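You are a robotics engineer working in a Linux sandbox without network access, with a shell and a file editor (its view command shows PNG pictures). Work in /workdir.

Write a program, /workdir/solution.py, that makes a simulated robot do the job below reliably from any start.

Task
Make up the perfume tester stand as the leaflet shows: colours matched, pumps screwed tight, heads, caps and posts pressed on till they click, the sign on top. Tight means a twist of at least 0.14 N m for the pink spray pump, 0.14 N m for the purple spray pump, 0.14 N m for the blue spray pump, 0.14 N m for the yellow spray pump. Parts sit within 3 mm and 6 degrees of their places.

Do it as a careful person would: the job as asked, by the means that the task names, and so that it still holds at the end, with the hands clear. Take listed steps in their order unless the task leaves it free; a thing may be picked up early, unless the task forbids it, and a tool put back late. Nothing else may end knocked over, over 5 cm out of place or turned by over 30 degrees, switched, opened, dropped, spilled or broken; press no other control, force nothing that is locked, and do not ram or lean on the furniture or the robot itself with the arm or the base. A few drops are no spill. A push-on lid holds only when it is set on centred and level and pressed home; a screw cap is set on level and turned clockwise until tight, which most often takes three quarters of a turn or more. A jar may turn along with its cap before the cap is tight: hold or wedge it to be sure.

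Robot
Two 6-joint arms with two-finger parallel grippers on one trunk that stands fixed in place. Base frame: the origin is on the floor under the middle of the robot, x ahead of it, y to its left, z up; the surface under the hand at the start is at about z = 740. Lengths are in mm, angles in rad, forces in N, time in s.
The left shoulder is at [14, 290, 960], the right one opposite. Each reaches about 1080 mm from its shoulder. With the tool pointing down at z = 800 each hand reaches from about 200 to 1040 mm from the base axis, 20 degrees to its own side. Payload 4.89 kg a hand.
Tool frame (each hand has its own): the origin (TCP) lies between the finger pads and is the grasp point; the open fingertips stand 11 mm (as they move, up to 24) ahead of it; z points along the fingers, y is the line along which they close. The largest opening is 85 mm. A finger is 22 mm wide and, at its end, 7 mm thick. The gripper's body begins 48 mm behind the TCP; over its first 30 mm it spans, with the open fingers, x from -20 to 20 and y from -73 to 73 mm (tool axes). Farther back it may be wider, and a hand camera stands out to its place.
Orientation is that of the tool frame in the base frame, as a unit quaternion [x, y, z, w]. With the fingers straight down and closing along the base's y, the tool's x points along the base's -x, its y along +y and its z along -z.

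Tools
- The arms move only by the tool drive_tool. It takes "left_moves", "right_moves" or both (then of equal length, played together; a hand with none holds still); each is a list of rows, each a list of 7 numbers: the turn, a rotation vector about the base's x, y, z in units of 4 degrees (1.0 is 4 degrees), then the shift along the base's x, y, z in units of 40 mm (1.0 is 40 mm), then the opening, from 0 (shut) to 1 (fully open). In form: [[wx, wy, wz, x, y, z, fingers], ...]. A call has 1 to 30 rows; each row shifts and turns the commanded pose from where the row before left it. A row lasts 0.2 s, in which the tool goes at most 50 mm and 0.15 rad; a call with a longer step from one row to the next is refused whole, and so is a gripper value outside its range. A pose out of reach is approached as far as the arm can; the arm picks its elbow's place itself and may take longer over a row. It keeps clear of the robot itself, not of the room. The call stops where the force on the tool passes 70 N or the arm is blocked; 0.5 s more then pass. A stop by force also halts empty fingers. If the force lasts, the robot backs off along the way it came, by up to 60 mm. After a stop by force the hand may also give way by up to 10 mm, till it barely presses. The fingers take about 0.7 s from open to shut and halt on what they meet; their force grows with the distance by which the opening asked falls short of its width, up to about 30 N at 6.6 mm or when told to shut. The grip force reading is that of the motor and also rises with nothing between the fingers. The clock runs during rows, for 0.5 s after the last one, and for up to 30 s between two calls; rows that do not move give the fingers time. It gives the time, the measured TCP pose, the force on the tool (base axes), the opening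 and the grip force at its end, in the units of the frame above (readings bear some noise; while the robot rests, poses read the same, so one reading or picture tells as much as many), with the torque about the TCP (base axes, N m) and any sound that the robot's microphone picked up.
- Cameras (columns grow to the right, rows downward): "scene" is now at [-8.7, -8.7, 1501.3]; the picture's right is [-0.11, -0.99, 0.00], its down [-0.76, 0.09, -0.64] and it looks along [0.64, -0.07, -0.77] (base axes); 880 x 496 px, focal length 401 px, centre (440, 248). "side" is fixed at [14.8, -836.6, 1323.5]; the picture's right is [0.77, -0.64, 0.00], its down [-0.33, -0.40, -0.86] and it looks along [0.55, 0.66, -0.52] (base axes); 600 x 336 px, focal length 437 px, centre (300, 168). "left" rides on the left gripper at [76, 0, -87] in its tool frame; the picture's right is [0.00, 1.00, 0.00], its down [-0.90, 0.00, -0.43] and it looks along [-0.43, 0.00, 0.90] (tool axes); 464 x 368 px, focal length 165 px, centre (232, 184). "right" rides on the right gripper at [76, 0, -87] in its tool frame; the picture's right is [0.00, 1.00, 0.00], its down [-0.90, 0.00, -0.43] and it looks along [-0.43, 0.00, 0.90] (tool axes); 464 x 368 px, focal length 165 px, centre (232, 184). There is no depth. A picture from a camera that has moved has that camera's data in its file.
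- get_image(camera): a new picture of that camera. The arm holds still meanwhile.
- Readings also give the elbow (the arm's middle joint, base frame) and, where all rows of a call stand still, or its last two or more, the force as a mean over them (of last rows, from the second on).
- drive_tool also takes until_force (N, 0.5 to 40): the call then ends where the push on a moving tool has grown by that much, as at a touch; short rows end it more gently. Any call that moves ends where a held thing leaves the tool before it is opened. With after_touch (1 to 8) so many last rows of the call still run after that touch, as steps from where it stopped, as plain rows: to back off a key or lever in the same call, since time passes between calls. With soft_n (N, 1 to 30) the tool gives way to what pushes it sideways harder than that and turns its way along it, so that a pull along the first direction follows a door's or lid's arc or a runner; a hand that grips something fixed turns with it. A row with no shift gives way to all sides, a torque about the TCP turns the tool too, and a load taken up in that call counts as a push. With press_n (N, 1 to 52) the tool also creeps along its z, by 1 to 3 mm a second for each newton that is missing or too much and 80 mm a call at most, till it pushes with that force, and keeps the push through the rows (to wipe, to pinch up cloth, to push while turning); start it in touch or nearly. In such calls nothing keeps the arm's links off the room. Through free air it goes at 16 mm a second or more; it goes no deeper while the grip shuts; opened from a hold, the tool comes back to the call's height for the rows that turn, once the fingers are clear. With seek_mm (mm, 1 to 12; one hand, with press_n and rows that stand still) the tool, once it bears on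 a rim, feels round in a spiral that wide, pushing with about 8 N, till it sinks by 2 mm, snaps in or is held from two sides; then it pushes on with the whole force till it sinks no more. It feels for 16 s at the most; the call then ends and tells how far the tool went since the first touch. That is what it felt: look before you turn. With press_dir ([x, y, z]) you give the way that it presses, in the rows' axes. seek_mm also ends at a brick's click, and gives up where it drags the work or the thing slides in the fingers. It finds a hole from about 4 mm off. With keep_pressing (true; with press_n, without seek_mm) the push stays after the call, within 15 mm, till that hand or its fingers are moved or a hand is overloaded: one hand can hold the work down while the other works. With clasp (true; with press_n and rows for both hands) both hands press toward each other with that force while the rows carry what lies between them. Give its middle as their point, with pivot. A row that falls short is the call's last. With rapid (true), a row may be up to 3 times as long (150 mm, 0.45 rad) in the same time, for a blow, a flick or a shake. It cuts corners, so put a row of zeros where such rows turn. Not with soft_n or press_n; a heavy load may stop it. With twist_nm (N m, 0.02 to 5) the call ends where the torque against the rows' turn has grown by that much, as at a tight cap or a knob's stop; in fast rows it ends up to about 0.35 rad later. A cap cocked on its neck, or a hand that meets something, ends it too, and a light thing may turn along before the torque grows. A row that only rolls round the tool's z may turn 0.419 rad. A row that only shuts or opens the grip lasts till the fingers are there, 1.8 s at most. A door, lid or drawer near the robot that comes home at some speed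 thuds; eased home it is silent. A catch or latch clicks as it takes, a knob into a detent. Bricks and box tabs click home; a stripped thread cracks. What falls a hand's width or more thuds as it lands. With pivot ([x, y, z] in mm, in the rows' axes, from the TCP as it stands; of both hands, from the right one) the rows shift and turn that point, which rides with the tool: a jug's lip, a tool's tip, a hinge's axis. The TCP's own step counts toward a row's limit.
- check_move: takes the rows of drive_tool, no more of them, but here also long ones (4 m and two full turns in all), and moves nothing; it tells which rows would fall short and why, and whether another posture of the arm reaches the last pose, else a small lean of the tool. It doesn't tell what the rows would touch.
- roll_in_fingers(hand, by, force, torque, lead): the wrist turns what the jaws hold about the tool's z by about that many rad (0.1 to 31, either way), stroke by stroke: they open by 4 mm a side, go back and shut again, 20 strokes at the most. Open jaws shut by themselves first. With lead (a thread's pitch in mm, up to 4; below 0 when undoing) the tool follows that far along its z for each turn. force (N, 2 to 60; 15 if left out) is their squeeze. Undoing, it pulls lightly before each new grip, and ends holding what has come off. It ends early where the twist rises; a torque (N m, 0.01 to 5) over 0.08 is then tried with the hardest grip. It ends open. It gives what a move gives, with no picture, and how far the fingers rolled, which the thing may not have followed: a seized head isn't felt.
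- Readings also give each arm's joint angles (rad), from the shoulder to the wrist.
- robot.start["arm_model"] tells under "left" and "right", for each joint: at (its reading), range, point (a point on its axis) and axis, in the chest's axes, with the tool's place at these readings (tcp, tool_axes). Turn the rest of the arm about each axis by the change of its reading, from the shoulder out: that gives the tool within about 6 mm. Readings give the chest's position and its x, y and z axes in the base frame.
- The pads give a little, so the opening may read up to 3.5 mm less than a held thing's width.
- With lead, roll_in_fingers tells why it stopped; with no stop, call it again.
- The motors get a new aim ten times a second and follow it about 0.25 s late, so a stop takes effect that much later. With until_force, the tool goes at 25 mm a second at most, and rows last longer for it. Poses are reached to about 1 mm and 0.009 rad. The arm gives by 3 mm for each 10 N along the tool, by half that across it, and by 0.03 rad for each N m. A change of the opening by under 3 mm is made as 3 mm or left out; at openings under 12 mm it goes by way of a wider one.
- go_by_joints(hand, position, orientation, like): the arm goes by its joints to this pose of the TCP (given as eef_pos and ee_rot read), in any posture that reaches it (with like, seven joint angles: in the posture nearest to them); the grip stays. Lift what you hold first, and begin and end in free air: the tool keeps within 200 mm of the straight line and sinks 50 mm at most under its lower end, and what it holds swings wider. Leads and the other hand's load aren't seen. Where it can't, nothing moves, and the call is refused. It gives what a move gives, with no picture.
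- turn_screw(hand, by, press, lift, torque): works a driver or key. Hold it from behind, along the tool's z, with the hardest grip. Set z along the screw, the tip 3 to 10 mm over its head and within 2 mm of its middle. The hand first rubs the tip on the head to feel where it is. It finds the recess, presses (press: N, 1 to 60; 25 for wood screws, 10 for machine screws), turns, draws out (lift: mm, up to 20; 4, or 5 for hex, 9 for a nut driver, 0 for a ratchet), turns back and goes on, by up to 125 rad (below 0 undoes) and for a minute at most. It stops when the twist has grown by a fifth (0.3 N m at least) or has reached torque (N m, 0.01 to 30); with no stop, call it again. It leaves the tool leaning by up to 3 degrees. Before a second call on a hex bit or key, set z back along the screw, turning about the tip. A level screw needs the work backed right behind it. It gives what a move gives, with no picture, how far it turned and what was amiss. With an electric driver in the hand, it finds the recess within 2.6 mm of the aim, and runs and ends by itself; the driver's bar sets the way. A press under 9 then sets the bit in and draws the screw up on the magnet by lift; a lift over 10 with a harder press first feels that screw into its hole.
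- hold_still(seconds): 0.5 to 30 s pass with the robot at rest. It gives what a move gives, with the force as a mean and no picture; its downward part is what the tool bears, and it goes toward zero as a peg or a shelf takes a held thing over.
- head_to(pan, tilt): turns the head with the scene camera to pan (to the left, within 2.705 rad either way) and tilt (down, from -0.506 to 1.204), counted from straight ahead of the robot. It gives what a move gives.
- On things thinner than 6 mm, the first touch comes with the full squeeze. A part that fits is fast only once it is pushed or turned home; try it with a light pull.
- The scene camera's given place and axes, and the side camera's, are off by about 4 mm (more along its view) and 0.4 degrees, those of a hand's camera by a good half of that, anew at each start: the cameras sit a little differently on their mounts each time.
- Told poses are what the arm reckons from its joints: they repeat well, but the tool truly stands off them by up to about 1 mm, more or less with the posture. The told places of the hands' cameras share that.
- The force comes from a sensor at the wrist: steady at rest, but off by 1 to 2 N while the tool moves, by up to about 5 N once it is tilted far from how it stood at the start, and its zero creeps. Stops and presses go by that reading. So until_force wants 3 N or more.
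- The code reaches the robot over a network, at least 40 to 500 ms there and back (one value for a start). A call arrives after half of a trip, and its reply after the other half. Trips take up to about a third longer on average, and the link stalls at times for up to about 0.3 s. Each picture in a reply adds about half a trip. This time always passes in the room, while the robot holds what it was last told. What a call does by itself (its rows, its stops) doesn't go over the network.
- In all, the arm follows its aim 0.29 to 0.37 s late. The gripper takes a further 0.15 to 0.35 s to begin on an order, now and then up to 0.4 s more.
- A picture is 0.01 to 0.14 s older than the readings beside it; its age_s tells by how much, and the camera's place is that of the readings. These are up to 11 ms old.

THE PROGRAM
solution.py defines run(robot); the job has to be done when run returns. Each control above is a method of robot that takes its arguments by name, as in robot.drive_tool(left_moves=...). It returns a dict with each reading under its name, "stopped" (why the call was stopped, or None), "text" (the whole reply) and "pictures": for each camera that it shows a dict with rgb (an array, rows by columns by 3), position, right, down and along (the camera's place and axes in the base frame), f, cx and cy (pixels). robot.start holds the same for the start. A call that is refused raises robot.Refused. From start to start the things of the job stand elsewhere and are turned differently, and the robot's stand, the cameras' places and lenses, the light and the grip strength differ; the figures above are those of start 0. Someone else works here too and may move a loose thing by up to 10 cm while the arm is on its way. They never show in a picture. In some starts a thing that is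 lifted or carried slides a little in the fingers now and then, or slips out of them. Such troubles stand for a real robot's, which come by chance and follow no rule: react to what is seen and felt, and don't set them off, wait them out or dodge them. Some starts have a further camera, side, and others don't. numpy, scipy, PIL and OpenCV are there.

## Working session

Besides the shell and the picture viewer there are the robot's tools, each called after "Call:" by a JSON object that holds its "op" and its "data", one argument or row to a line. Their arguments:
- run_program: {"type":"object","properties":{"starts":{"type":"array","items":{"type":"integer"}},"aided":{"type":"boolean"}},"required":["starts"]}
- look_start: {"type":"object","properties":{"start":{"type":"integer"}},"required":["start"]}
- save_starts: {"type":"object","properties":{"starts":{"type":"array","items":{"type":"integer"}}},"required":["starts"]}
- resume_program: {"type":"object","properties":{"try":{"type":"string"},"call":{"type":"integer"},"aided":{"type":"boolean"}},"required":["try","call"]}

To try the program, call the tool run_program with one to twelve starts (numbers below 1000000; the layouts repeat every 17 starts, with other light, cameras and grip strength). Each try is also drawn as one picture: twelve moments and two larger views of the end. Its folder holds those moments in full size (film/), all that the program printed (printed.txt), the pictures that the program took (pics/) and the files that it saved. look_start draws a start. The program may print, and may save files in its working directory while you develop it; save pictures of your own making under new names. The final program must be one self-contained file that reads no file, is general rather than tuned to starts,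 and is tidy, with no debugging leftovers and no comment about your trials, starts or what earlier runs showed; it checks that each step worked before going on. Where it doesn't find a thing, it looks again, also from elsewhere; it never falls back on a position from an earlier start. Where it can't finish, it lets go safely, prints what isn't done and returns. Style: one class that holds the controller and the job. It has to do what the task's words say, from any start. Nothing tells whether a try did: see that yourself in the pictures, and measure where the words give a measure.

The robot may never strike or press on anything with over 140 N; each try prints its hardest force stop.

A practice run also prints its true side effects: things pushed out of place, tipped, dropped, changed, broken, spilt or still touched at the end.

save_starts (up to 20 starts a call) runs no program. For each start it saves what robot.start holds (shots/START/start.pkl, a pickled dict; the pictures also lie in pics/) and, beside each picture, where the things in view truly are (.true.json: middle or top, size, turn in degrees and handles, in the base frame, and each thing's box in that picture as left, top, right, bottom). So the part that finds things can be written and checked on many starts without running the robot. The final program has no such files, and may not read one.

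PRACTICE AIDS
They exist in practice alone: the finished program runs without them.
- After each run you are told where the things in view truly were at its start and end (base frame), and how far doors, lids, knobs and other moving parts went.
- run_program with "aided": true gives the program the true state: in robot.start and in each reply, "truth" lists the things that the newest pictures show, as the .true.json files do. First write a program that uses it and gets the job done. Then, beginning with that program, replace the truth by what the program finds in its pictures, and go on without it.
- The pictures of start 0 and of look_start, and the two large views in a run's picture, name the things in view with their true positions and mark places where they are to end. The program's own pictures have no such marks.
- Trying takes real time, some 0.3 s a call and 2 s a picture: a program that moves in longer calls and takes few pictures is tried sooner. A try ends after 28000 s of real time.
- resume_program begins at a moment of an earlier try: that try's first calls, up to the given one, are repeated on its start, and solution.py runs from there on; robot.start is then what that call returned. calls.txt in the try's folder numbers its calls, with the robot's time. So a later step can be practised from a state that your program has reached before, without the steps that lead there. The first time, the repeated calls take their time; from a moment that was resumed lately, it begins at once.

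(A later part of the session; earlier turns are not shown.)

```bash
cd /workdir; sed -n 286,625p src/c_job.py
```

```text
        levels = TABLE + 30 * (abs(middles[:, :2]) < (145, 66)).all(1)
        return nudged(frames, np.outer(levels - bottom_of(thing.shape, frames), UP))

    def berths(self, thing):
        """The poses that a thing would have in the holes of its holder."""
        kind, holes, top = {"pump": ("rack", RACK_HOLES, 64), "post": ("block", BLOCK_HOLES, 25.5)}.get(
            thing.kind, (None, None, None))
        if kind and self.thing(kind).known:
            return self.thing(kind).frame @ pose([(*hole, top) for hole in holes])
        return []

    def search(self, thing, views, reach=np.inf):
        """The pose of a thing that fits the views' colours best, within reach of its last place, and its match."""
        rests = self.rests(thing, thing.upset)
        if thing.upset:
            rests = np.vstack([rests, nudged(rests, UP * 30)])
        frames = guesses_for(views, thing.shape, rests, self.chance)
        allowed = (abs(frames[:, :2, 3] - (700, 0)) < (420, 750)).all(1)
        allowed &= abs(self.upheld(thing, frames) - frames)[:, 2, 3] < 1
        if thing.kind == "leaflet":
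            allowed &= frames[:, 0, 0] > 0.9
        if thing.frame is not None:
            allowed &= norm(frames[:, :2, 3] - thing.frame[:2, 3], axis=1) < reach
        match, stride = matcher(views, thing.shape), np.ptp(thing.shape.corners, axis=0).max() / 12 + 2
        found = [(None, -1)]
        if allowed.any():
            found.append(climb(match, thing.shape, frames[allowed][:1500], self.chance, stride))
        if len(berths := self.berths(thing)):
            frame, score = climb(match, thing.shape, berths, self.chance, 2)
            found.append((frame, score + 0.1))
        return max(found, key=lambda one: one[1])

    def spot(self, things, views, reach=np.inf):
        """Finds things that look alike. Each order is tried, as the first one found takes its pixels from the rest."""
        trials = []
        for order in itertools.permutations(things):
            trial, copies = [], [copy.copy(view) for view in views]
            for view in copies:
                view.depth, view.spent = view.depth.copy(), copy.deepcopy(view.spent)
            for thing in order:
                frame, score = self.search(thing, copies, reach)
                if score > 0.12:
                    trial.append((thing, frame, score))
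                    for view in copies:
                        draw(view, thing.shape, frame)
            trials.append(trial)
        for thing, frame, _ in max(trials, key=lambda trial: sum(score for *_, score in trial)):
            self.put(thing, frame)
            if thing.kind in LARGE:
                self.measure(thing, [view for view in views if view.hand], (4, 4, 0, 0, 0, 0.05))
            for view in views:
                draw(view, thing.shape, thing.frame)

    def spot_missing(self, views, reach=np.inf):
        """Searches the views for the things whose places aren't known, but for those that may have fallen over."""
        self.compose(views)
        for thing in self.things[1:]:
            if not (thing.known or thing.upset or self.holder(thing)):
                twins = [self.thing("cap", thing.colour)] if thing.kind == "pump" else []
                self.spot([thing] + [twin for twin in twins if not (twin.known or twin.upset or self.holder(twin))],
                          [view for view in views if view.hand or thing.kind in LARGE], reach)

    def measure(self, thing, views, spread):
        """Corrects a thing's pose by its edges in views composed without it. Gives the share of edge confirmed."""
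        change, support = fit_body(views, [thing], spread, pose(thing.frame[:3, 3]))
        if support > 0.35:
            self.put(thing, change @ thing.frame)
        return support

    def best_fit(self, part, views, starts, pivot=None):
        """Fits a part by its edges in views composed without it. Each start is a pose, its spread and a bonus.

        Gives the best pose, with the share of edge confirmed and the match of the colours there.
        """
        match, fits = matcher(views, part.shape), []
        for frame, spread, bonus in starts:
            change, support = fit_body(views, [Record(shape=part.shape, frame=frame)], spread,
                                       pose(placed(frame, part.shape.middle)[0]) if pivot is None else pivot)
            colour = match((change @ frame)[None])[0][0]
            merit = bonus + support + 0.3 * colour
            fits.append(Record(frame=change @ frame, support=support, colour=colour, merit=merit))
        return max(fits, key=lambda fit: fit.merit)

    def refresh(self, view):
        """Notes which loose things have left their places, as far as the view shows, and looks for them nearby."""
        self.compose([view])
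        for thing in self.around([self.thing("leaflet")]):
            (score,), (share,) = matcher([view], thing.shape, drawn=True)(thing.frame[None])
            if share > 0.45 and score < -0.6 and not thing.mounted:
                thing.known = False
        self.spot_missing([view], 130)

    def sweep(self, hand, stations):
        """Pictures from the stations or from a little above them, as far as the hand gets there."""
        views, hand.opening = [], 0 if hand.held else 85
        for tool in stations:
            tools = pose(np.outer(np.arange(6) * 25, UP)) @ tool
            usable = np.isfinite(self.strain(hand, tools)) & (self.room(tools, self.skin_of(hand)) > 25)
            if usable.any():
                self.travel(hand, tools[usable][0])
                views.append(self.look(hand))
        return views

    def survey(self, shift=(0, 0, 0)):
        """Pictures of the whole table."""
        views = []
        for hand, lanes in zip(self.hands, ((400, 80), (-560, -250))):
            places = [(x, lanes[0], 990) for x in (500, 680, 860)] + [(x, lanes[1], 990) for x in (860, 680, 500)]
            views += self.sweep(hand, pose(np.add(places, shift)) @ DOWN)
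        return views

    def circle_round(self, place, z):
        """Pictures of a place from all sides."""
        centre = np.clip(place[:2], (400, -680), (920, 600))
        stations = pose((*centre, z)) @ spun(np.radians([-135, -45, 45, 135])) @ pose((-90, 0, 0)) @ DOWN
        return self.sweep(self.hands[int(place[1] < -50)], stations)

    def calibrate(self, hand):
        """Finds how the camera truly sits on the hand, and the hand's error in height, from views of the stand."""
        stand, (x, y) = self.stand, self.stand.frame[:2, 3]
        bearing = np.arctan2(y - 420 * hand.side, x - 60) + 0.2 * hand.side
        sides = (-135, 0, 20), (-45, 0, 20), (-45, 35, 80), (45, 35, 80), (45, 0, 20), (135, 0, 20)
        views = self.sweep(hand, [pose((x, y, 950), UP * (bearing + np.radians(yaw))) @ pose((out, 0, 0))
                                  @ pitched(180 + lean) for yaw, lean, out in sides])
        self.compose(views, [stand])
        self.put(stand, climb(matcher(views, stand.shape), stand.shape, stand.frame[None], self.chance, 5)[0])

        def scenes(numbers):
            frame = nudged(stand.frame, numbers[6:9], UP * numbers[9])
            return [(view, stand.shape, inv(view.frame @ pose(numbers[:3], numbers[3:6])) @ frame) for view in views]

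        numbers, support = fit_edges(scenes, (4, 4, 6, 0.01, 0.01, 0.01, 4, 4, 2, 0.02), (5, 4, 3, 2, 1.5, 1.5))
        if len(views) < 2 or support < 0.6:
            raise RuntimeError("the stand isn't seen clearly")
        hand.twist, hand.sag = hand.twist @ pose(numbers[:3], numbers[3:6]), hand.sag - numbers[8]
        hand.aim = nudged(hand.aim, -UP * numbers[8])
        self.put(stand, nudged(stand.frame, numbers[6:9] * (1, 1, 0), UP * numbers[9]))
        return views

    def read_tags(self, views):
        """Gives each colour the pocket with its tag."""
        votes, tags = 0.0, placed(self.stand.frame, np.c_[TAGS, np.full(len(TAGS), 30)])
        for view in views:
            pixels, inside = lookup(view, placed(inv(view.frame), tags))
            votes += np.array([view.maps[colour][pixels] * inside for colour in COLOURS], float)
        order = max(itertools.permutations(range(len(TAGS))), key=lambda order: np.trace(votes[:, order]))
        self.pockets = {colour: POCKETS[index] for colour, index in zip(COLOURS, order)}

    def get_bearings(self, shift):
        """Finds the stand, checks the cameras against it, and finds all else."""
        for thing in self.things:
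            thing.known, thing.frame = False, None
        for hand in self.hands:
            self.park(hand)
        views = [self.look()]
        self.spot([self.thing("leaflet")], views)
        views += self.survey((shift, shift, 0))
        self.compose(views)
        self.spot([self.stand], views)
        if not self.stand.known:
            raise RuntimeError("the stand isn't found")
        close = [view for hand in self.hands[::-1] for view in self.calibrate(hand)]
        for view in views + close:
            self.align(view)
        self.read_tags(close)
        self.spot_missing(views + close[::3])
        self.border = ConvexHull(self.cloud().data[1:, :2]).equations

    def locate(self, thing):
        """Looks for a thing that isn't where it was: first around its last place, then over the whole table."""
        for shift in (None, (0, 0, 0), (60, 110, 20))[thing.frame is None:]:
            views = self.survey(shift) if shift else self.circle_round(thing.frame[:3, 3], 960)
            self.spot_missing(views, np.inf if shift else 300)
            if thing is self.stand:
                if thing.known:
                    return
                continue
            if not thing.known:
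                thing.upset = True
                if self.on_seat(thing, views):
                    return
                self.spot([thing], views)
            if thing.known and self.examine(thing):
                return
        raise RuntimeError("it isn't found")

    def fit_on_seat(self, part, views, seat):
        """Fits a part that is thought to be on a seat, at whatever height. Gives None if it isn't there."""
        self.compose(views, [part])
        heights = np.arange(0, SEATING[part.kind].rim + 3, 3)
        starts = [(nudged(seat, UP * height), (0.5, 0.5, 1.5, 0, 0, 0.01), -height / 400) for height in heights]
        starts += [(frame, (1.5, 1.5, 1.5, 0.08, 0.08, 0.01), bonus - 0.08) for frame, _, bonus in starts[1:]]
        fit = self.best_fit(part, views, starts)
        return fit.frame if min(fit.support, fit.merit) > CLEAR + 0.12 else None

    def on_seat(self, part, views):
        """Tells whether a lost part has come to rest on its seat, and notes it if so."""
        if (frame := self.fit_on_seat(part, views, self.seat_of(part))) is not None:
            part.frame, part.known, part.mounted, part.upset = frame, True, True, False
        return part.mounted

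    def examine(self, part):
        """Finds from close by how a part rests, which may be askew. Tells whether it is truly there."""
        shape, middle = part.shape, placed(part.frame, part.shape.middle)[0]
        views = self.circle_round(middle, middle[2] + 125)
        self.compose(views, [part])
        match, frames = matcher(views, shape), [part.frame]
        for rest in spins(24) @ self.rests(part, True)[:, None]:
            rest = nudged(rest, (middle - placed(rest, shape.middle)[:, 0]) * (1, 1, 0))
            frames.append(climb(match, shape, self.upheld(part, rest), self.chance, 4)[0])
        frames += [pose(place) @ spun(np.pi) @ pose(-place) @ frame for frame in frames if abs(frame[2, 2]) < 0.5
                   for place in placed(frame, shape.middle)]
        fit = self.best_fit(part, views, [(frame, spread, bonus + 0.04 * (frame[2, 2] > 0.9)) for frame in frames
                                          for spread, bonus in ((FLAT, 0), ((3, 3, 3, 0.15, 0.15, 0.1), -0.08))])
        part.frame, part.known = fit.frame, min(fit.support, fit.merit) > CLEAR
        return part.known

    # ------------------------------------------------------------ grasping

    def best_tool(self, tools, opening, without, hands):
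        """For each hand, the least cost among the poses, for reach and for room on the way in, and its number."""
        shape, costs = gripper(round(opening)), np.full((len(hands), len(tools)), np.inf)
        usable = np.flatnonzero((tools[:, 2, 2] < 0.1) & (abs(tools[:, 2, 1]) < 0.52))
        usable = usable[bottom_of(shape, tools[usable]) > TABLE + 2]
        gaps = np.full(len(usable), np.inf)
        for back in (0, 20, APPROACH, 70, 100):
            gaps = np.minimum(gaps, self.room(drawn_back(tools[usable], back), shape.skin, without))
            usable, gaps = usable[gaps > 2.5], gaps[gaps > 2.5]
            if not len(usable):
                break
        else:
            both = np.vstack([tools[usable], drawn_back(tools[usable], 100)])
            costs[:, usable] = [self.strain(hand, both, without).reshape(2, -1).max(0) for hand in hands]
            costs[:, usable] += 6 * ramp(gaps, 9, 2.5) + 2 * ramp(gaps, 22, 9) + 8 * abs(tools[usable, 2, 1])
        costs += self.daring * self.chance.random(costs.shape)
        return costs.min(1), costs.argmin(1)

    def turned(self, part, frames):
        """The poses together with those that look the same for this part."""
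        return (np.reshape(frames, (-1, 1, 4, 4)) @ spins(SYMMETRY.get(part.kind, 24))).reshape(-1, 4, 4)

    def plan(self, errands, direct, least=np.inf):
        """The cheapest way to take a part to its seat or, if not direct, to a spare place; None if none costs less.

        Each errand is a part, all of one kind, and the pose that it is taken from.
        """
        best, goals_of = None, self.seat_of if direct else self.spare_places
        errands = [(part, frame, self.turned(part, goals_of(part))) for part, frame in errands]
        for hold, (part, frame, goals) in itertools.product(holds_for(errands[0][0].kind), errands):
            if least < hold.cost + 1 + part.tries or direct and not hold.seats:
                continue
            grasps, opening = self.turned(part, frame) @ hold.tool, hold.width + 8
            costs, picks = self.best_tool(grasps, opening, [part], self.hands)
            costs += hold.cost + part.tries + self.daring * self.chance.random()
            costs += [0.7 * hand.parked for hand in self.hands]
            if costs.min() < least:
                costs += self.best_tool(goals @ hold.tool, opening, self.column(part), self.hands)[0]
            if costs.min() < least:
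                least, index = costs.min(), costs.argmin()
                best = Record(cost=least, direct=direct, part=part, frame=frame, hand=self.hands[index], hold=hold,
                              grasp=grasps[picks[index]])
        return best

    def spare_places(self, part):
        """Some poses in which a part could rest on the table, clear of all else and of the edges."""
        rests = self.rests(part, True)[int(part.kind == "pump"):2]
        frames = (pose(self.chance.uniform((500, -400, 0), (850, 400, 0), (300, 3)))
                  @ spun(self.chance.uniform(0, 2 * np.pi, 300)) @ rests[np.arange(300) % len(rests)])
        points = placed(frames, part.shape.skin[::10])
        gaps = np.minimum(self.cloud([part]).query(points)[0], self.inland(points) + 50).min(1)
        return frames[np.argsort(-np.minimum(gaps, 60), kind="stable")[:16]]

    def sight(self, part, hand):
        """Measures a loose part and its neighbours from close by. Tells whether it is still about where it was."""
        view, before = self.look(hand), part.frame
        self.compose([view], [part])
        coloured = climb(matcher([view], part.shape), part.shape, before[None], self.chance, 3.5)[0]
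        fit = self.best_fit(part, [view], [(before, FLAT, 0.1), (coloured, FLAT, 0)])
        part.known = fit.support > 0.3 and fit.colour > -0.35 and fit.support + fit.colour > 0.3
        if part.known:
            part.frame = fit.frame
        self.refresh(view)
        for other in self.neighbours(part, 40):
            self.compose([view], [other])
            self.measure(other, [view], FLAT)
        return part.known and norm(part.frame[:3, 3] - before[:3, 3]) < 10

    def fetch(self, plan):
        """Takes a part as planned, looking twice on the way in, and lifts it."""
        part, hand, hold = plan.part, plan.hand, plan.hold
        hand.opening = hold.width + 8
        self.travel(hand, drawn_back(plan.grasp, 100))
        for legs in ([(90, 10), (30, 5)], [(25, 5), (5, 5), (0, 2)]):
            if not self.sight(part, hand):
                raise RuntimeError("it has moved")
            grasps = part.frame @ spins(SYMMETRY.get(part.kind, 720)) @ hold.tool
            grasp = grasps[np.argmax((grasps[:, :3, :3] * plan.grasp[:3, :3]).sum((1, 2)))]
            if self.room(drawn_back(grasp, np.arange(0, 90, 15)), self.skin_of(hand), [part]).min() < 1.2:
                raise RuntimeError("something is in the way")
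            for back, pace in legs:
                if self.drive(hand, drawn_back(grasp, back), pace=pace, rest=1, until_force=5) and back:
                    self.lose(part)
                    raise RuntimeError("the fingers met something")
        self.set_fingers(hand, 0)
        if not -4 < self.width(hand) - hold.width < 1.5:
            self.lose(part)
            raise RuntimeError("the fingers missed it")
        shift, turn = step_between(np.eye(4), inv(self.tool(hand)) @ grasp)
        hand.load = pose((shift[0], np.median(hand.middles), shift[2]), turn * (0, 1, 0)) @ inv(hold.tool)
        hand.held, hand.origin, part.known = part, self.tool(hand) @ hand.load, False
        hand.grip, hand.goes = self.width(hand), 2 * plan.direct
        self.measure_load(hand, self.look(hand), carried=False)
        hand.middles.append((hand.load @ hold.tool)[1, 3])
        self.drive(hand, nudged(hand.aim, UP * 30), pace=10)

    def measure_load(self, hand, view, carried=True):
        """Finds how the held part sits in the fingers, where it may have slid down. Tells whether that is clear.

        Sideways it lies in the middle between the pads, which gets better known with each part taken.
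        """
        part, pivot = hand.held, view.tool @ pose(UP * 15)
        if self.width(hand) < 2:
            raise RuntimeError("it has slipped out")
        level = unit(np.cross(pivot[:3, 1], UP))
        pivot[:3, :3] = np.transpose([level, pivot[:3, 1], np.cross(level, pivot[:3, 1])])
        shifts = (0.3, 0.3, 0.4) if carried else (1, max(1 / len(hand.middles), 0.3), 0.4)
        starts = [(part.frame, (*shifts, 0.003, 0.003, 0.003), 0.06)]
        starts += [(nudged(part.frame, -UP * slide), (0.3, 0.3, 1.5, 0.003, 0.005, 0.003), -slide / 1000)
                   for slide in range(3, 39 * carried, 3)]
        self.compose([view], [part])
        fit = self.best_fit(part, [view], starts, pivot)
        if fit.support > CLEAR:
            part.frame, hand.load = fit.frame, inv(view.tool) @ fit.frame
        return fit.support > CLEAR or fit.colour > 0.3

    def goal_for(self, hand, goal):
        """The goal, turned as the held part allows so that it is handiest; or None if it can't be reached."""
        goals = self.turned(hand.held, goal)
        (cost,), (index,) = self.best_tool(goals @ inv(hand.load), self.width(hand) + 8, self.column(hand.held), [hand])
        return goals[index] if np.isfinite(cost) else None
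```

```bash
cd /workdir; cat src/a_geometry.py
```

```text
"""Makes up the perfume tester stand: bottles, pumps, heads, caps, posts and sign.

Things are found by matching solid models against the colours in several pictures and are then
measured by their edges from close by. Every grasp is chosen for reach and room, and every step is
checked by touch, sound and sight. Lengths are in mm; poses are 4x4 matrices in the base frame.
"""
import contextlib
import copy
import functools
import itertools
from types import SimpleNamespace as Record

import cv2
import numpy as np
from numpy.linalg import inv, norm
from scipy.spatial import ConvexHull, cKDTree
from scipy.spatial.transform import Rotation

TABLE = 740.0
UP = np.array([0.0, 0.0, 1.0])
HANDS = {"left": 1, "right": -1}
COLOURS = ("pink", "purple", "blue", "yellow")


# ---------------------------------------------------------------- poses

def pose(place=(0, 0, 0), turn=(0, 0, 0)):
    """The pose, or stack of poses, with this place and rotation vector."""
    place, turn = np.broadcast_arrays(np.asarray(place, float), np.asarray(turn, float))
    out = np.zeros(place.shape[:-1] + (4, 4))
    out[..., :3, :3] = Rotation.from_rotvec(np.array(turn).reshape(-1, 3)).as_matrix().reshape(*place.shape, 3)
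    out[..., :3, 3], out[..., 3, 3] = place, 1
    return out


def spun(angle):
    return pose(turn=np.multiply.outer(angle, UP))


def spins(count):
    return spun(np.arange(count) * 2 * np.pi / count)


def pitched(degrees):
    return pose(turn=(0, np.radians(degrees), 0))


def nudged(frame, shift=(0, 0, 0), turn=(0, 0, 0)):
    """The pose shifted, and turned about its own origin, both in base axes."""
    out = pose(turn=turn) @ frame
    out[..., :3, 3] = frame[..., :3, 3] + shift
    return out


def at_height(frame, z):
    return nudged(frame, UP * (z - frame[2, 3]))


def drawn_back(tool, distance):
    return tool @ pose(np.multiply.outer(distance, -UP))


def step_between(start, end):
    return end[:3, 3] - start[:3, 3], Rotation.from_matrix(end[:3, :3] @ start[:3, :3].T).as_rotvec()


def placed(frame, points):
    return points @ np.swapaxes(frame[..., :3, :3], -1, -2) + frame[..., None, :3, 3]


def unit(vectors):
    return vectors / np.maximum(norm(vectors, axis=-1, keepdims=True), 1e-9)


def ramp(value, low, high):
    return np.clip((value - low) / (high - low), 0, 1)


DOWN = pitched(180)


# ---------------------------------------------------------------- solid models

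def circle(count=32):
    angle = np.arange(count) * 2 * np.pi / count
    return np.c_[np.cos(angle), np.sin(angle)] * 1.003


def rectangle(half_x, half_y, corner=0):
    signs = np.array([[1, 1], [-1, 1], [-1, -1], [1, -1]], float)
    if not corner:
        return signs * (half_x, half_y)
    angle = (np.linspace(0, np.pi / 2, 5) + np.arange(4)[:, None] * np.pi / 2).ravel()
    return np.repeat(signs * (half_x - corner, half_y - corner), 5, 0) + corner * np.c_[np.cos(angle), np.sin(angle)]


def solid(outline, levels, stuff=None, frame=np.eye(4)):
    """A convex body: the outline, scaled at each (height, scale). Its edges come in short bits."""
    rings = placed(frame, np.array([np.c_[outline * scale, np.full(len(outline), z)] for z, scale in levels]))
    after = np.roll(rings, -1, 1)
    sides = unit(np.cross(after[:-1] - rings[:-1], rings[1:] - rings[:-1]))
    lid = np.broadcast_to(frame[:3, 2], (1, len(outline), 3))
    faces = np.vstack([-lid, sides, lid])

    def rows(*parts):
        return np.vstack([part.reshape(-1, 3) for part in parts])

    start, run = rows(rings, rings[:-1]), rows(after - rings, rings[1:] - rings[:-1])
    count = np.ceil(norm(run, axis=1) / 2.5 + 0.1).astype(int)
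    edge = np.repeat(np.arange(len(start)), count)
    along = (np.arange(len(edge)) - (np.cumsum(count) - count)[edge] + 0.5) / count[edge]
    bits = np.stack([start[edge] + along[:, None] * run[edge], (run / count[:, None])[edge],
                     rows(faces[:-1], np.roll(sides, 1, 1))[edge], rows(faces[1:], sides)[edge]], 1)
    normals = rows(sides, lid[:, 0], -lid[:, 0])
    offsets = (normals * rows(rings[:-1], rings[-1, 0], rings[0, 0])).sum(1)
    return Record(corners=rows(rings), edges=bits, normals=normals, offsets=offsets, stuff=stuff)


def rod(radius, bottom, top, stuff=None, at=(0, 0)):
    return solid(circle() * radius, [(bottom, 1), (top, 1)], stuff, pose((*at, 0)))


def box(half_x, half_y, bottom, top, stuff=None, at=(0, 0)):
    return solid(rectangle(half_x, half_y), [(bottom, 1), (top, 1)], stuff, pose((*at, 0)))


def label(half_height, half_width, centre, stuff, angle):
    """A thin upright sheet that faces along x, spun about z by the angle."""
    frame = spun(angle) @ pose(centre) @ pitched(90)
    return solid(rectangle(half_height, half_width), [(0, 1), (0.2, 1)], stuff, frame)


def scatter(body, count):
    """Evenly spread points on a body, their normals and the body's area; count is a function of the area."""
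    hull = ConvexHull(body.corners)
    a, b, c = body.corners[hull.simplices.T]
    areas = np.cumsum(norm(np.cross(b - a, c - a), axis=1)) / 2
    index = np.arange(int(count(areas[-1]))) + 0.5
    face = np.searchsorted(areas, index / len(index) * areas[-1])
    u, v = np.sqrt(index * 0.7548777 % 1)[:, None], (index * 0.5698403 % 1)[:, None]
    return (1 - u) * a[face] + u * ((1 - v) * b[face] + v * c[face]), hull.equations[face, :3], areas[-1]


def within(points, bodies, grow=0.0):
    return np.any([(points @ body.normals.T < body.offsets + grow).all(1) for body in bodies], 0)


def bottom_of(shape, frames):
    return placed(frames, shape.corners)[..., 2].min(-1)


def model(*bodies):
    """A thing's shape: its bodies and edges, a skin of points, and fewer points that carry its colours."""
    skin = [scatter(body, lambda area: min(area / 10, 25 * area ** 0.45))[0] for body in bodies]
    samples = []
    for body in bodies:
        points, normals, area = scatter(body, lambda area: 10 + 0.8 * area ** 0.5)
        shown = ~within(points + 0.1 * normals, bodies) & bool(body.stuff)
        samples += [(point, normal * 8 * area ** 0.6 / len(points), body.stuff)
                    for point, normal in zip(points[shown], normals[shown])]
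    edges, corners = np.vstack([body.edges for body in bodies]), np.vstack([body.corners for body in bodies])
    return Record(bodies=bodies, edges=edges, skin=np.vstack(skin + [edges[::2, 0]]),
                  corners=corners, middle=(corners.min(0) + corners.max(0))[None] / 2,
                  points=np.array([s[0] for s in samples]), facing=np.array([s[1] for s in samples]),
                  stuffs=np.array([s[2] for s in samples]))


POCKETS = [(x, -24) for x in (-105, -35, 35, 105)]
TAGS = [(x, -55.5) for x, _ in POCKETS]
POST_HOLES = [(-120, 48), (120, 48)]
BLOCK_HOLES = [(-30, 0), (30, 0)]
RACK_HOLES = [(x, 0) for x in (-84, -28, 28, 84)]


def shape_of(kind, colour):
    if kind == "leaflet":
        return model(solid(rectangle(2, 211), [(0, 1), (315, 1)], "print", pitched(32)),
                     box(15, 250, -1.1, -1, "table", (-17, 0)),
                     *[box(60, 20, -1.1, -1, "table", (60, y)) for y in (-233, 233)])
    if kind == "stand":
        return model(box(145, 66, 0, 30, "wood"), *[box(18.75, 18.75, 29.9, 30.15, None, at) for at in POCKETS],
                     *[box(22.2, 6.7, 30, 30.4, "tag", at) for at in TAGS],
                     *[rod(5.2, 29.9, 30.15, None, at) for at in POST_HOLES])
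    if kind == "rack":
        return model(box(110, 20, 0, 64, "pale"))
    if kind == "block":
        return model(box(55, 18, 0, 25, "pale"))
    if kind == "sign":
        return model(box(135, 9, 0, 50, "wood"), *[rod(4.5, 49.9, 50.15, None, (x, 0)) for x, _ in POST_HOLES],
                     *[label(21, 105, (9, 0, 25), "purple", angle) for angle in (np.pi / 2, -np.pi / 2)])
    if kind == "post":
        return model(rod(4.6, -19.5, 0, "yellow"), rod(6.7, 0, 115.2, "yellow"), rod(3.7, 115.2, 138.6, "yellow"))
    if kind == "bottle":
        levels = [(0, 0.83), (0.9, 0.95), (3, 1), (69, 1), (71.1, 0.95), (72, 0.83)]
        return model(solid(rectangle(18, 18, 4.3), levels, "white"), rod(8.4, 72, 85, "white"), rod(6.1, 84.9, 85.15),
                     *[label(19.7, 13.7, (18, 0, 46), colour, k * np.pi / 2) for k in range(4)])
    if kind == "pump":
        return model(solid(circle(), [(-55.7, 0.7), (-54, 2.15), (0, 2.15)], "white"), rod(14.55, 0, 18.6, colour),
                     rod(10.6, 18.6, 24.5), rod(3, 24.5, 33.6))
    radius, height, bore = {"head": (7.65, 16.1, 3.3), "cap": (13.5, 32, 11.2)}[kind]
    return model(solid(circle(), [(0, radius), (height - 0.7, radius), (height, radius - 0.7)], colour),
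                 rod(bore, -0.15, 0.1))


def fingertip(opening):
    """How far the fingertips stand ahead of the TCP."""
    return min(24, np.sqrt(57.15 ** 2 - (opening / 2 - 4.9) ** 2) - 32)


@functools.cache
def gripper(opening):
    """The hand's shape in the tool frame, with a skin that is finest near the fingertips."""
    half, tip = opening / 2, fingertip(opening)
    bodies = [box(31, 40, -100, -62), rod(40, -200, -90), box(14, 22, -124, -82, None, (-42, 0)),
              box(36, 24, -126, -83, None, (66, 0))]
    knee = -60 - half * 0.5
    links = [(11, [(half, tip - 38), (half + 7, tip - 38), (half + 7, tip), (half, tip)]),
             (8, [(half + 7, tip - 42), (half + 19, tip - 42), (half + 13, tip - 8), (half + 7, tip - 4)]),
             (14, [(half + 7, tip - 40), (half + 32, tip - 43), (half + 34, tip - 52),
                   (70, knee), (70, knee - 12), (30, -92)]),
             (20, [(half + 1, tip - 40), (half + 14, tip - 40), (half + 15, tip - 50), (22, -84), (6, -84), (6, -74)])]
    for side, (width, outline) in itertools.product((0, np.pi), links):
        bodies.append(solid(np.array(outline)[ConvexHull(outline).vertices], [(-width, 1), (width, 1)], None,
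                            pose(turn=side * UP) @ pose(turn=np.full(3, 2 * np.pi / 27 ** 0.5))))
    shape = model(*bodies)
    cell = np.where(shape.skin[:, 2:] > -20, 4, 11)
    shape.skin = shape.skin[np.unique(np.c_[shape.skin // cell, cell], axis=0, return_index=True)[1]]
    return shape


GRIPS = {  # the stretch of the axis that the pads may take, the width there, the tool's best lean from it, a cost
    "bottle": [(45, 69, 36, 0, 0)], "pump": [(4, 18.6, 29.4, -45, 0), (-36, -14, 4.3, -90, 8)],
    "head": [(3, 16, 15.8, 0, 0)], "cap": [(11, 32, 27.4, 0, 0)],
    "post": [(117, 138, 7.9, 0, 0), (76, 115, 14, 0, 3)], "sign": [(24, 50, 18, 0, 0)]}


@functools.cache
def holds_for(kind):
    """Ways to hold a kind of part, the best first. The pads are to take much of it, and well off their edges."""
    holds, skin, aside = {}, shape_of(kind, None).skin, -28 * (kind == "sign")
    for (low, high, width, best, extra), lean, bite in itertools.product(
            GRIPS[kind], range(-135, 136, 15), range(12, -4, -3)):
        line, tip = np.linspace((aside, 0, low), (aside, 0, high), 31), fingertip(width)
        tools = pose(line) @ pitched(180 + lean) @ pose(UP * (bite - tip))
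        x, _, z = placed(inv(tools), line).T
        cover = np.clip(np.minimum(11 - abs(x), tip - z), 0, 8).mean(0) * (high - low)
        corners = placed(tools, np.array([[-11, 0, tip], [11, 0, tip]]))[..., 2]
        cover *= ((abs(lean) > 90) | (corners.min(1) >= low)) & (bite > 3 or low > 0)
        tool = tools[cover.argmax()]
        if cover.max() > 12 and not within(placed(inv(tool), skin), gripper(width + 8).bodies, 2.5).any():
            cost = extra + abs(lean - best) / 15 + 3 * (15 < lean < 75) + 200 / cover.max()
            holds.setdefault((width, lean, bite * bool(lean)), Record(tool=tool, width=width, cost=cost, seats=low > 0))
    if kind == "pump":  # by the two ends of the collar, clear of the tube and the stem
        for side in (1, -1):
            tool = pose((5 + fingertip(24.5), 0, 12.25)) @ pitched(-90) @ spun(side * np.pi / 2)
            holds[side] = Record(tool=tool, width=24.5, cost=14, seats=False)
    return sorted(holds.values(), key=lambda hold: hold.cost)


# ---------------------------------------------------------------- arm

def arm_chain(arm, angles):
    """Tool poses for rows of joint angles, and a point and the direction of each joint's axis."""
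    frame, points, axes = arm.chest, [], []
    for point, axis, angle in zip(arm.points, arm.axes, (angles - arm.zero).T):
        frame = frame @ pose(point, np.outer(angle, axis))
        points.append(frame[:, :3, 3])
        axes.append(frame[:, :3, :3] @ axis)
        frame = frame @ pose(-point)
    return frame @ arm.tool, np.stack(points, 1), np.stack(axes, 1)


def arm_angles(arm, tools):
    """Joint angles for tool poses, in the posture of the start, and whether they keep off the limits."""
    angles = np.tile(arm.zero, (len(tools), 1))
    for _ in range(40):
        now, points, axes = arm_chain(arm, angles)
        error = np.c_[(tools - now)[:, :3, 3] / 300, (tools - now)[:, :3, 2]]
        slope = np.dstack([np.cross(axes, now[:, None, :3, 3] - points) / 300, np.cross(axes, now[:, None, :3, 2])])
        step = np.linalg.solve(slope @ slope.transpose(0, 2, 1) + 1e-3 * np.eye(6), slope @ error[..., None])[..., 0]
        angles = np.clip(angles + step / np.maximum(abs(step).max(1, keepdims=True) / 0.4, 1), *arm.limits.T)
        if abs(step).max() < 1e-5:
            break
    roll = np.arctan2((np.cross(now[:, :3, 0], tools[:, :3, 0]) * axes[:, 5]).sum(1),
                      (now[:, :3, 0] * tools[:, :3, 0]).sum(1))
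    angles[:, 5] = (angles[:, 5] + roll + np.pi) % (2 * np.pi) - np.pi
    spare = np.minimum(angles - arm.limits[:, 0], arm.limits[:, 1] - angles)
    return angles, (norm(error, axis=1) < 3e-3) & (spare > (0.1, 0.1, 0.3, 0.1, 0.1, 0.1)).all(1)
```

```bash
cd /workdir; cat src/b_sight.py; cat src/d_dev.py
```

```text
from a_geometry import *
# ---------------------------------------------------------------- pictures

HUES = {  # ranges of hue and of saturation, with the table taken as grey
    "pink": [(327, 361, 0.24, 1.1)], "purple": [(247, 293, 0.22, 1.1)], "blue": [(196, 230, 0.24, 1.1)],
    "yellow": [(41, 55, 0.3, 1.1), (31, 50, 0.6, 1.1)], "wood": [(15, 31, 0.22, 1.1)], "pale": [(30, 42, 0.25, 0.66)]}
EVIDENCE, SIZE = 60, 0.015
SHOWS = {"tag": COLOURS, "print": (*HUES, "white", "table")}


def view_of(picture):
    rgb, axes = picture["rgb"], np.transpose([picture[axis] for axis in ("right", "down", "along")])
    told = pose(picture["position"], Rotation.from_matrix(axes).as_rotvec())
    return Record(rgb=rgb, size=np.array(rgb.shape[1::-1]), told=told, frame=told, focal=picture["f"],
                  centre=np.array([picture["cx"], picture["cy"]]) - 0.5,
                  hand_depth=np.full(rgb.shape[:2], np.inf, "f4"))


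def pixel_of(view, points):
    """Where points, given in the camera's frame, lie in the picture."""
    return points[..., :2] / np.maximum(points[..., 2:], 1) * view.focal + view.centre


def lookup(view, points):
    """The nearest pixels of points in the camera's frame, and whether they are in the picture."""
    pixels = np.rint(pixel_of(view, points)).astype(int)
    kept = np.clip(pixels, 3, view.size - 4)
    return (kept[..., 1], kept[..., 0]), (kept == pixels).all(-1) & (points[..., 2] > 20)


def rays_of(view, columns, rows):
    columns, rows = np.broadcast_arrays(columns - view.centre[0], rows - view.centre[1])
    return np.stack([columns / view.focal, rows / view.focal, np.ones(rows.shape)], -1)


def on_level(view, rays, z):
    rays = rays @ view.frame[:3, :3].T
    return view.frame[:3, 3] + rays * ((z - view.frame[2, 3]) / np.minimum(rays[..., 2], -1e-3))[..., None]


def depth_of(rays, body, frame, grow=0.0):
    """The depth at which rays from the camera enter a body posed in the camera's frame; inf on a miss."""
    normals = body.normals @ frame[:3, :3].T
    slope = np.tensordot(normals, rays, (1, -1))
    reach = (body.offsets + grow + normals @ frame[:3, 3]).reshape((-1,) + (1,) * (slope.ndim - 1))
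    depth = reach / np.where(abs(slope) < 1e-9, 1e-9, slope)
    enter, leave = np.where(slope < 0, depth, 0).max(0), np.where(slope < 0, np.inf, depth).min(0)
    return np.where((0 < enter) & (enter < leave), enter, np.inf)


def wipe(view):
    view.depth = view.hand_depth.copy()
    view.spent = {stuff: np.zeros(view.depth.shape, bool) for stuff in SHOWS["print"]}


def draw(view, shape, frame):
    """Enters a known thing in a view: it hides what lies behind it, and its colours are accounted for."""
    frame = inv(view.frame) @ frame
    for body in shape.bodies:
        corners = placed(frame, body.corners)
        pixels = pixel_of(view, corners)
        low, high = np.clip([pixels.min(0) - 3, pixels.max(0) + 5], 0, view.size).astype(int)
        if corners[:, 2].max() < 1 or (low == high).any():
            continue
        window = np.s_[low[1]:high[1], low[0]:high[0]]
        depth = depth_of(rays_of(view, np.arange(low[0], high[0]), np.arange(low[1], high[1])[:, None]), body, frame)
        view.depth[window] = np.minimum(view.depth[window], depth)
        covered = cv2.dilate(np.isfinite(depth).astype(np.uint8), np.ones((5, 5))) > 0
        for stuff in SHOWS.get(body.stuff, [body.stuff] if body.stuff else []):
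            view.spent[stuff][window] |= covered


def table_colour(view):
    """The colour of the bare table in front of the robot, or None if too little of it is in view."""
    rows, columns = np.mgrid[:view.size[1]:3, :view.size[0]:3]
    rgb, spot = view.rgb[::3, ::3].astype(float), on_level(view, rays_of(view, columns, rows), TABLE)
    value = rgb.max(2)
    bare = (np.isinf(view.depth[::3, ::3]) & (abs(spot[..., :2] - (750, 0)) < (290, 620)).all(2)
            & (rgb.min(2) > 0.72 * value))
    if bare.sum() < 300:
        return None
    return np.median(rgb[bare & (abs(np.log((value + 1) / np.percentile(value[bare] + 1, 30))) < 0.3)], 0)


def sort_colours(view, grey):
    """For each stuff, a map of how well the pixels fit it, from -100 to 100."""
    rgb = cv2.GaussianBlur(view.rgb.astype("f4"), (0, 0), 0.6) / grey.astype("f4")
    hue, saturation, value = cv2.split(cv2.cvtColor(rgb, cv2.COLOR_RGB2HSV))
    maps = {stuff: ramp(value, 0.25, 0.45) * np.max([
        ramp(abs((hue - (low + high) / 2 + 180) % 360 - 180) - (high - low) / 2, 2, -2)
        * ramp(saturation - least, -0.08, 0.08) * ramp(saturation - most, 0.05, -0.05)
        for low, high, least, most in ranges], 0) for stuff, ranges in HUES.items()}
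    around = cv2.medianBlur(np.uint8(np.clip(value, 0.9, 1.3) * 100), 25) / 100
    maps["white"] = cv2.dilate(ramp(value / around, 1.1, 1.4) * ramp(saturation, 0.32, 0.2), np.ones((3, 3)))
    maps["tag"] = np.max([maps[colour] for colour in COLOURS], 0)
    maps["table"] = ramp(value, 1.7, 1.4) * ramp(saturation, 0.26, 0.16)
    paper = ramp(value, 1.45, 1.8) * ramp(saturation, 0.26, 0.16)
    ink = ramp(cv2.morphologyEx(value, cv2.MORPH_BLACKHAT, np.ones((7, 7))) / (value + 0.1), 0.15, 0.3)
    paper = cv2.morphologyEx(paper, cv2.MORPH_CLOSE, np.ones((15, 15)))
    maps["print"] = paper * ramp(cv2.blur(ink * paper, (61, 61)), 0.005, 0.02)
    view.maps = {stuff: np.int8(200 * chance - 100) for stuff, chance in maps.items()}


def unspent(view, stuff):
    return np.where(np.any([view.spent[one] for one in SHOWS.get(stuff, [stuff])], 0), 0, view.maps[stuff])


def matcher(views, shape, drawn=False):
    """A function that tells for poses how well the views' colours fit the shape (-1 to 1), and the share seen."""
    stuffs, index = np.unique(shape.stuffs, return_inverse=True)
    maps = [np.array([view.maps[stuff] if drawn else unspent(view, stuff) for stuff in stuffs]) for view in views]
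    glimpse = 0.02 * norm(shape.facing, axis=1).sum()

    def match(frames):
        agree, seen, whole = np.zeros((3, len(frames)))
        for view, fits in zip(views, maps):
            local = inv(view.frame) @ frames
            near = np.flatnonzero(local[:, 2, 3] > norm(local[:, :2, 3], axis=1) / 2 - 100)
            points = placed(local[near], shape.points)
            facing = shape.facing @ local[near, :3, :3].transpose(0, 2, 1)
            area = np.maximum(-np.einsum("nij,nij->ni", points, facing), 0)
            area *= view.focal ** 2 / np.maximum(np.einsum("nij,nij->ni", points, points), 90 ** 2) ** 1.5
            pixels, inside = lookup(view, points)
            whole[near] += area.sum(1)
            area *= inside & (points[..., 2] < view.depth[pixels] + 3)
            agree[near] += (area * fits[(index, *pixels)]).sum(1) / 100
            seen[near] += area.sum(1)
        return agree / (seen + 0.08 * whole + glimpse), seen / (whole + glimpse)

    return match


def guesses_for(views, shape, rests, chance, count=6000):
    """Poses in which a shape rests in one of the given ways with a point of it on a pixel of that point's colour."""
    guesses, count = [np.empty((0, 4, 4))], count // len(views)
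    for view, stuff in itertools.product(views, sorted(set(shape.stuffs) - {"white"})):
        fitting = cv2.erode(np.uint8(unspent(view, stuff) > 30), np.ones((2, 2)))
        rows, columns = np.nonzero(fitting & np.isinf(view.hand_depth))
        if len(rows):
            pick = chance.integers(len(rows), size=count)
            frames = spun(chance.uniform(0, 2 * np.pi, count)) @ rests[chance.integers(len(rests), size=count)]
            point = placed(frames, chance.choice(shape.points[shape.stuffs == stuff], count)[:, None])[:, 0]
            seen_at = on_level(view, rays_of(view, columns[pick], rows[pick]), point[:, 2])
            guesses.append(nudged(frames, seen_at - point))
    return chance.permutation(np.vstack(guesses))


def climb(match, shape, frames, chance, stride):
    """Shakes the best of some poses on their level, ever more gently; gives the best pose and its match."""
    radius = norm(shape.corners[:, :2], axis=1).max() + np.ptp(shape.corners[:, 2]) / 4
    score = match(frames)[0]
    while True:
        order = np.argsort(-score)[:400]
        rivals = np.tril(norm(frames[order, None, :3, 3] - frames[order, :3, 3], axis=2) < 30, -1).sum(1)
        order = order[rivals < (5 if stride > 2 else 24)][:24]
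        frames, score = frames[order], score[order]
        if stride < 0.7:
            return frames[0], score[0]
        shake = chance.normal(0, stride, (240, 3))
        more = nudged(frames[np.arange(240) % len(frames)], shake * (1, 1, 0), shake * UP * 1.5 / radius)
        frames, score, stride = np.vstack([frames, more]), np.r_[score, match(more)[0]], stride * 0.65


def edges_in(view, shape, frame):
    """The bits of a shape's edges that show with the shape so posed in the camera's frame.

    A flat face that is seen nearly edge-on can't be told from its shadow, so its far edges are left out.
    """
    edges = shape.edges
    towards = unit(inv(frame)[:3, 3] - edges[:, 0])
    first, second = (towards * edges[:, 2]).sum(1), (towards * edges[:, 3]).sum(1)
    sharp = (edges[:, 2] * edges[:, 3]).sum(1) < 0.5
    edges = edges[np.where(sharp, np.maximum(first, second) > 0.15, first * second < 0)]
    points = placed(frame, edges[:, 0])
    pixels, shown = lookup(view, points)
    shown &= points[:, 2] < cv2.erode(view.depth, np.ones((3, 3)))[pixels] + 4
    for body in shape.bodies:
        shown &= depth_of(points, body, frame, -0.15) > 1
    return edges[shown]


def trace_edges(view, shape, frame, reach):
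    """Looks across each shown bit of edge for the picture's own edge, up to about reach pixels off."""
    edges = edges_in(view, shape, frame)
    if not len(edges):
        return None
    pixels = pixel_of(view, placed(frame, edges[:, 0]))
    run = pixel_of(view, placed(frame, edges[:, 0] + edges[:, 1])) - pixels
    across, steps = unit(run)[:, ::-1] * (1, -1), np.arange(-reach - 1.5, reach + 1.6, 0.5)
    grid = (pixels[:, None, None] + steps[:, None, None] * across[:, None, None]
            + np.array([[-1], [0], [1]]) * unit(run)[:, None, None]).reshape(len(edges), -1, 2).astype("f4")
    profile = cv2.remap(view.rgb.astype("f4"), grid, None, cv2.INTER_CUBIC, borderMode=cv2.BORDER_REPLICATE)
    profile = profile.reshape(len(edges), -1, 3, 3).mean(2) @ [[0.33, 0.8, 0.4], [0.33, -0.8, 0.4], [0.33, 0, -0.8]]
    rise = norm(profile[:, 4:] - profile[:, :-4], axis=2)
    before, middle, after, steps = rise[:, :-2], rise[:, 1:-1], rise[:, 2:], steps[3:-3]
    merit = np.sqrt(middle) * (middle >= before) * (middle > after) * np.exp(-0.5 * (steps / reach) ** 2)
    best = np.arange(len(edges)), merit.argmax(1)
    offset = steps[best[1]] + 0.25 * (before - after)[best] / np.minimum((before - 2 * middle + after)[best], -1e-6)
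    length, found = np.minimum(norm(run, axis=1), 3) / 3, merit[best] > 0
    return Record(points=edges[:, 0], pixels=pixels + across * (offset * found)[:, None], across=across, length=length,
                  weight=length * found * ramp(middle[best], 5, 20))


def fit_edges(scenes, spread, reaches=(4, 3, 2, 1.5, 1.5)):
    """Finds the numbers, expected within spread of zero, for which the models' edges lie on the pictures'.

    scenes(numbers) lists (view, shape, pose in the camera's frame). Also gives the share of edge confirmed.
    As the errors along an outline go together, each outline counts as a few measurements only.
    """
    stiffness, numbers = np.diag((0.5 / np.maximum(spread, 1e-4)) ** 2), np.zeros(len(spread))
    for reach in reaches:
        traces = [trace_edges(*scene, reach) for scene in scenes(numbers)]
        if not any(traces):
            return numbers, 0.0

        def misses(trial):
            return np.concatenate([((pixel_of(view, placed(frame, trace.points)) - trace.pixels) * trace.across).sum(1)
                                   for (view, _, frame), trace in zip(scenes(trial), traces) if trace])

        weight, length = np.hstack([(trace.weight, trace.length) for trace in traces if trace])
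        worth = weight * min(EVIDENCE * sum(map(bool, traces)) / length.sum(), 1)
        start = miss = misses(numbers)
        slope = np.transpose([(misses(numbers + step) - start) / 1e-5 for step in 1e-5 * np.eye(len(spread))])
        for _ in range(5):
            pull = slope.T * worth / (1 + (4 * miss / reach) ** 2) ** 1.5
            step = -np.linalg.solve(pull @ slope + stiffness, pull @ start + stiffness @ numbers)
            miss = start + slope @ step
        numbers = numbers + step
    return numbers, weight[abs(miss) < 0.7].sum() / (length.sum() + 1)


def fit_body(views, things, spread, pivot):
    """The change of pose that fits things, as one body, to the views' edges, and the share of edge confirmed.

    The spread tells how far they may shift along and turn about the pivot's axes. Their apparent size is a poor
    measure of their distance, so it is left free.
    """
    def change(numbers):
        return pivot @ pose(numbers[:3], numbers[3:6]) @ inv(pivot)

    def scenes(numbers):
        moved = change(numbers)
        cameras = [nudged(view.frame, (view.frame - pivot)[:3, 3] * numbers[6]) for view in views]
        return [(view, thing.shape, inv(camera) @ moved @ thing.frame)
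                for view, camera in zip(views, cameras) for thing in things]

    numbers, support = fit_edges(scenes, (*spread, SIZE))
    return change(numbers), support
import time as _time, traceback as _tb, pickle as _pk, os as _os, re as _re
np.set_printoptions(precision=2, suppress=True, linewidth=250)
def _s(a):
    if isinstance(a, Record):
        if hasattr(a, 'hold'): return f"plan({a.part.name} {a.hand.name} {'' if a.direct else 'RELAY '}cost={a.cost:.1f} w={a.hold.width} lean={np.degrees(np.arctan2(-a.hold.tool[0,2],-a.hold.tool[2,2])):.0f} at={_s(a.grasp)})"
        if hasattr(a, 'rgb'): return f"v{getattr(a,'n','')}"
        return getattr(a, 'name', 'rec')
    if isinstance(a, np.ndarray) and a.shape == (4, 4): return f"{a[:3,3]}z{a[:3,2]}y{np.degrees(np.arctan2(-a[0,1],a[1,1])):.1f}"
    if isinstance(a, np.ndarray): return str(a) if a.size < 12 else f"arr{a.shape}"
    if isinstance(a, (list, tuple)): return '[' + ','.join(_s(b) for b in a[:6]) + (f'..{len(a)}' if len(a) > 6 else '') + ']'
    if isinstance(a, float): return f"{a:.2f}"
    return str(a)
_L = Record(depth=0, n=0, calls=0, f=None, job=None, views=[])
def _log(*a):
    print(f"{_L.job.reading['time_s']:6.1f} #{_L.calls}", ' ' * _L.depth + ' '.join(str(b) for b in a), file=_L.f, flush=True)
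class _Robot:
    def __init__(s, r): s.r = r; s.start = r.start; s.Refused = r.Refused
    def __getattr__(s, name):
        def call(**k):
            r = getattr(s.r, name)(**k); _L.calls += 1
            if name not in ('get_image', 'check_move'):
                h = k.get('hand') or ('left' if 'left_moves' in k else 'right'); rows = k.get(h + '_moves', [])
                known = ('time_s', 'left_', 'right_', 'chest', 'head pan')
                t = [l for l in r['text'].split('\n') if l and not l.startswith(known)]
                _log('>', name[:5], h[0], len(rows), {a: b for a, b in k.items() if 'moves' not in a and a != 'hand'} or '', r[h + '_eef_pos'], 'F', r[h + '_ft_force'], 'Tz', r[h + '_wrist_torque'][2], 'w', r[h + '_gripper_width'], r[h + '_finger_force'], t or '')
            elif r.get('truth'): _L.truth = r['truth']
            return r
        return call
def _overlay(v, items, name):
    a = cv2.resize(v.rgb[..., ::-1].copy(), None, fx=2, fy=2, interpolation=cv2.INTER_CUBIC)
    for sh, T in items:
        C = inv(v.frame) @ T; e = edges_in(v, sh, C)
        for q in (pixel_of(v, placed(C, e[:, 0])) + .5) * 2 - .5: cv2.circle(a, tuple(int(u) for u in np.round(q)), 0, (0, 255, 0), -1)
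    cv2.imwrite(name, a, [cv2.IMWRITE_JPEG_QUALITY, 88])
def _flush(job):
    for v, held in _L.views[-1:]:
        if v.hand:
            w = copy.copy(v); wipe(w); items = [(t.shape, t.frame) for t in job.around()]
            if held and v.hand.held is held: items.append((held.shape, v.tool @ v.hand.load))
            for it in items: draw(w, *it)
            _overlay(w, items, f'v/{v.n:03d}.jpg')
    _L.views = []
def _trace(name, after=None, quiet=False):
    f = getattr(Job, name)
    def g(self, *a, **k):
        t = _time.process_time(); pre = after(self, a, None, None) if after else None
        if not quiet: _log(name, ' '.join(_s(b) for b in a))
        _L.depth += 1
        try: r = f(self, *a, **k)
        except Exception as e:
            _L.depth -= 1; _log('!!', name, repr(e)); raise
        _L.depth -= 1
        if quiet: _log(name, ' '.join(_s(b) for b in a), '->', _s(r), after(self, a, r, pre) if after else '', f'{_time.process_time()-t:.1f}s')
        return r
    setattr(Job, name, g)
def _d(A, B): s, w = step_between(A, B); return f"d{s} r{np.degrees(w)}"
for _n in ('get_bearings', 'locate', 'fetch', 'insert', 'release', 'press', 'screw', 'advance', 'recover', 'park', 'from_above', 'set_down', 'lose'):
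    if hasattr(Job, _n): _trace(_n)
for _n in ('search', 'push', 'lower', 'sight', 'on_seat'):
    if hasattr(Job, _n): _trace(_n, quiet=True)
def _fr(s, a, r, pre): return a[0].frame if pre is None else _d(pre, a[0].frame) + ' ' + _s(a[0].frame)
_trace('measure', _fr, True); _trace('examine', _fr, True)
def _wrap(name, text):
    f = getattr(Job, name)
    def g(self, *a, **k):
        r = f(self, *a, **k); _log(name, text(self, a, r)); return r
    setattr(Job, name, g)
_wrap('best_fit', lambda s, a, r: f"{a[0].name} {_s(a[1])} sup {r.support:.2f} col {r.colour:.2f} {_d(a[2][0][0], r.frame)}")
_fit_body = fit_body
def fit_body(views, things, spread, pivot):
    r = _fit_body(views, things, spread, pivot)
    if things and spread[0] == 0.6: _log('below', things[0].name, f'sup {r[1]:.2f}')
    return r
_wrap('sight_seat', lambda s, a, r: f"{a[1].name} {(r - s.seat_of(a[1]))[:3, 3]}")
_wrap('inspect', lambda s, a, r: f"{a[0].name} {r[1]} h {s.proud(a[0]):.2f}")
_trace('calibrate', lambda s, a, r, pre: 0 if pre is None else f"{_d(np.eye(4), a[0].twist)} sag {a[0].sag:.2f} {_s(s.stand.frame)}", True)
_look, _drive = Job.look, Job.drive
def _look2(self, hand=None):
    v = _look(self, hand); v.n = _L.n; _L.n += 1; _log('look', v.n)
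    _L.views.append((v, hand and hand.held))
    _pk.dump(dict(png=cv2.imencode('.png', v.rgb)[1], told=v.told, frame=v.frame, focal=v.focal, centre=v.centre, hand=hand and hand.name, tool=hand and v.tool, width=hand and self.width(hand), held=hand and hand.held and [t is hand.held for t in self.things].index(True), load=hand and hand.load, grey=np.median(self.greys[hand.name if hand else 'scene'] or [np.full(3, 90.0)], 0), things=[(t.kind, t.colour, t.frame, t.known, t.mounted) for t in self.things], truth=getattr(_L, 'truth', None)), open(f'v/{v.n:03d}.pkl', 'wb'))
    return v
def _drive2(self, *a, **k):
    _flush(self); return _drive(self, *a, **k)
Job.look, Job.drive = _look2, _drive2
def run(robot):
    _os.makedirs('v', exist_ok=True); _L.f = open('log.txt', 'w'); t0 = _time.time()
    job = _L.job = Job(_Robot(robot))
    try: job.run()
    except Exception: _log(_tb.format_exc()); print(_tb.format_exc()[-600:])
    _log('END real', round(_time.time() - t0), 'cpu', round(_time.process_time()))
```

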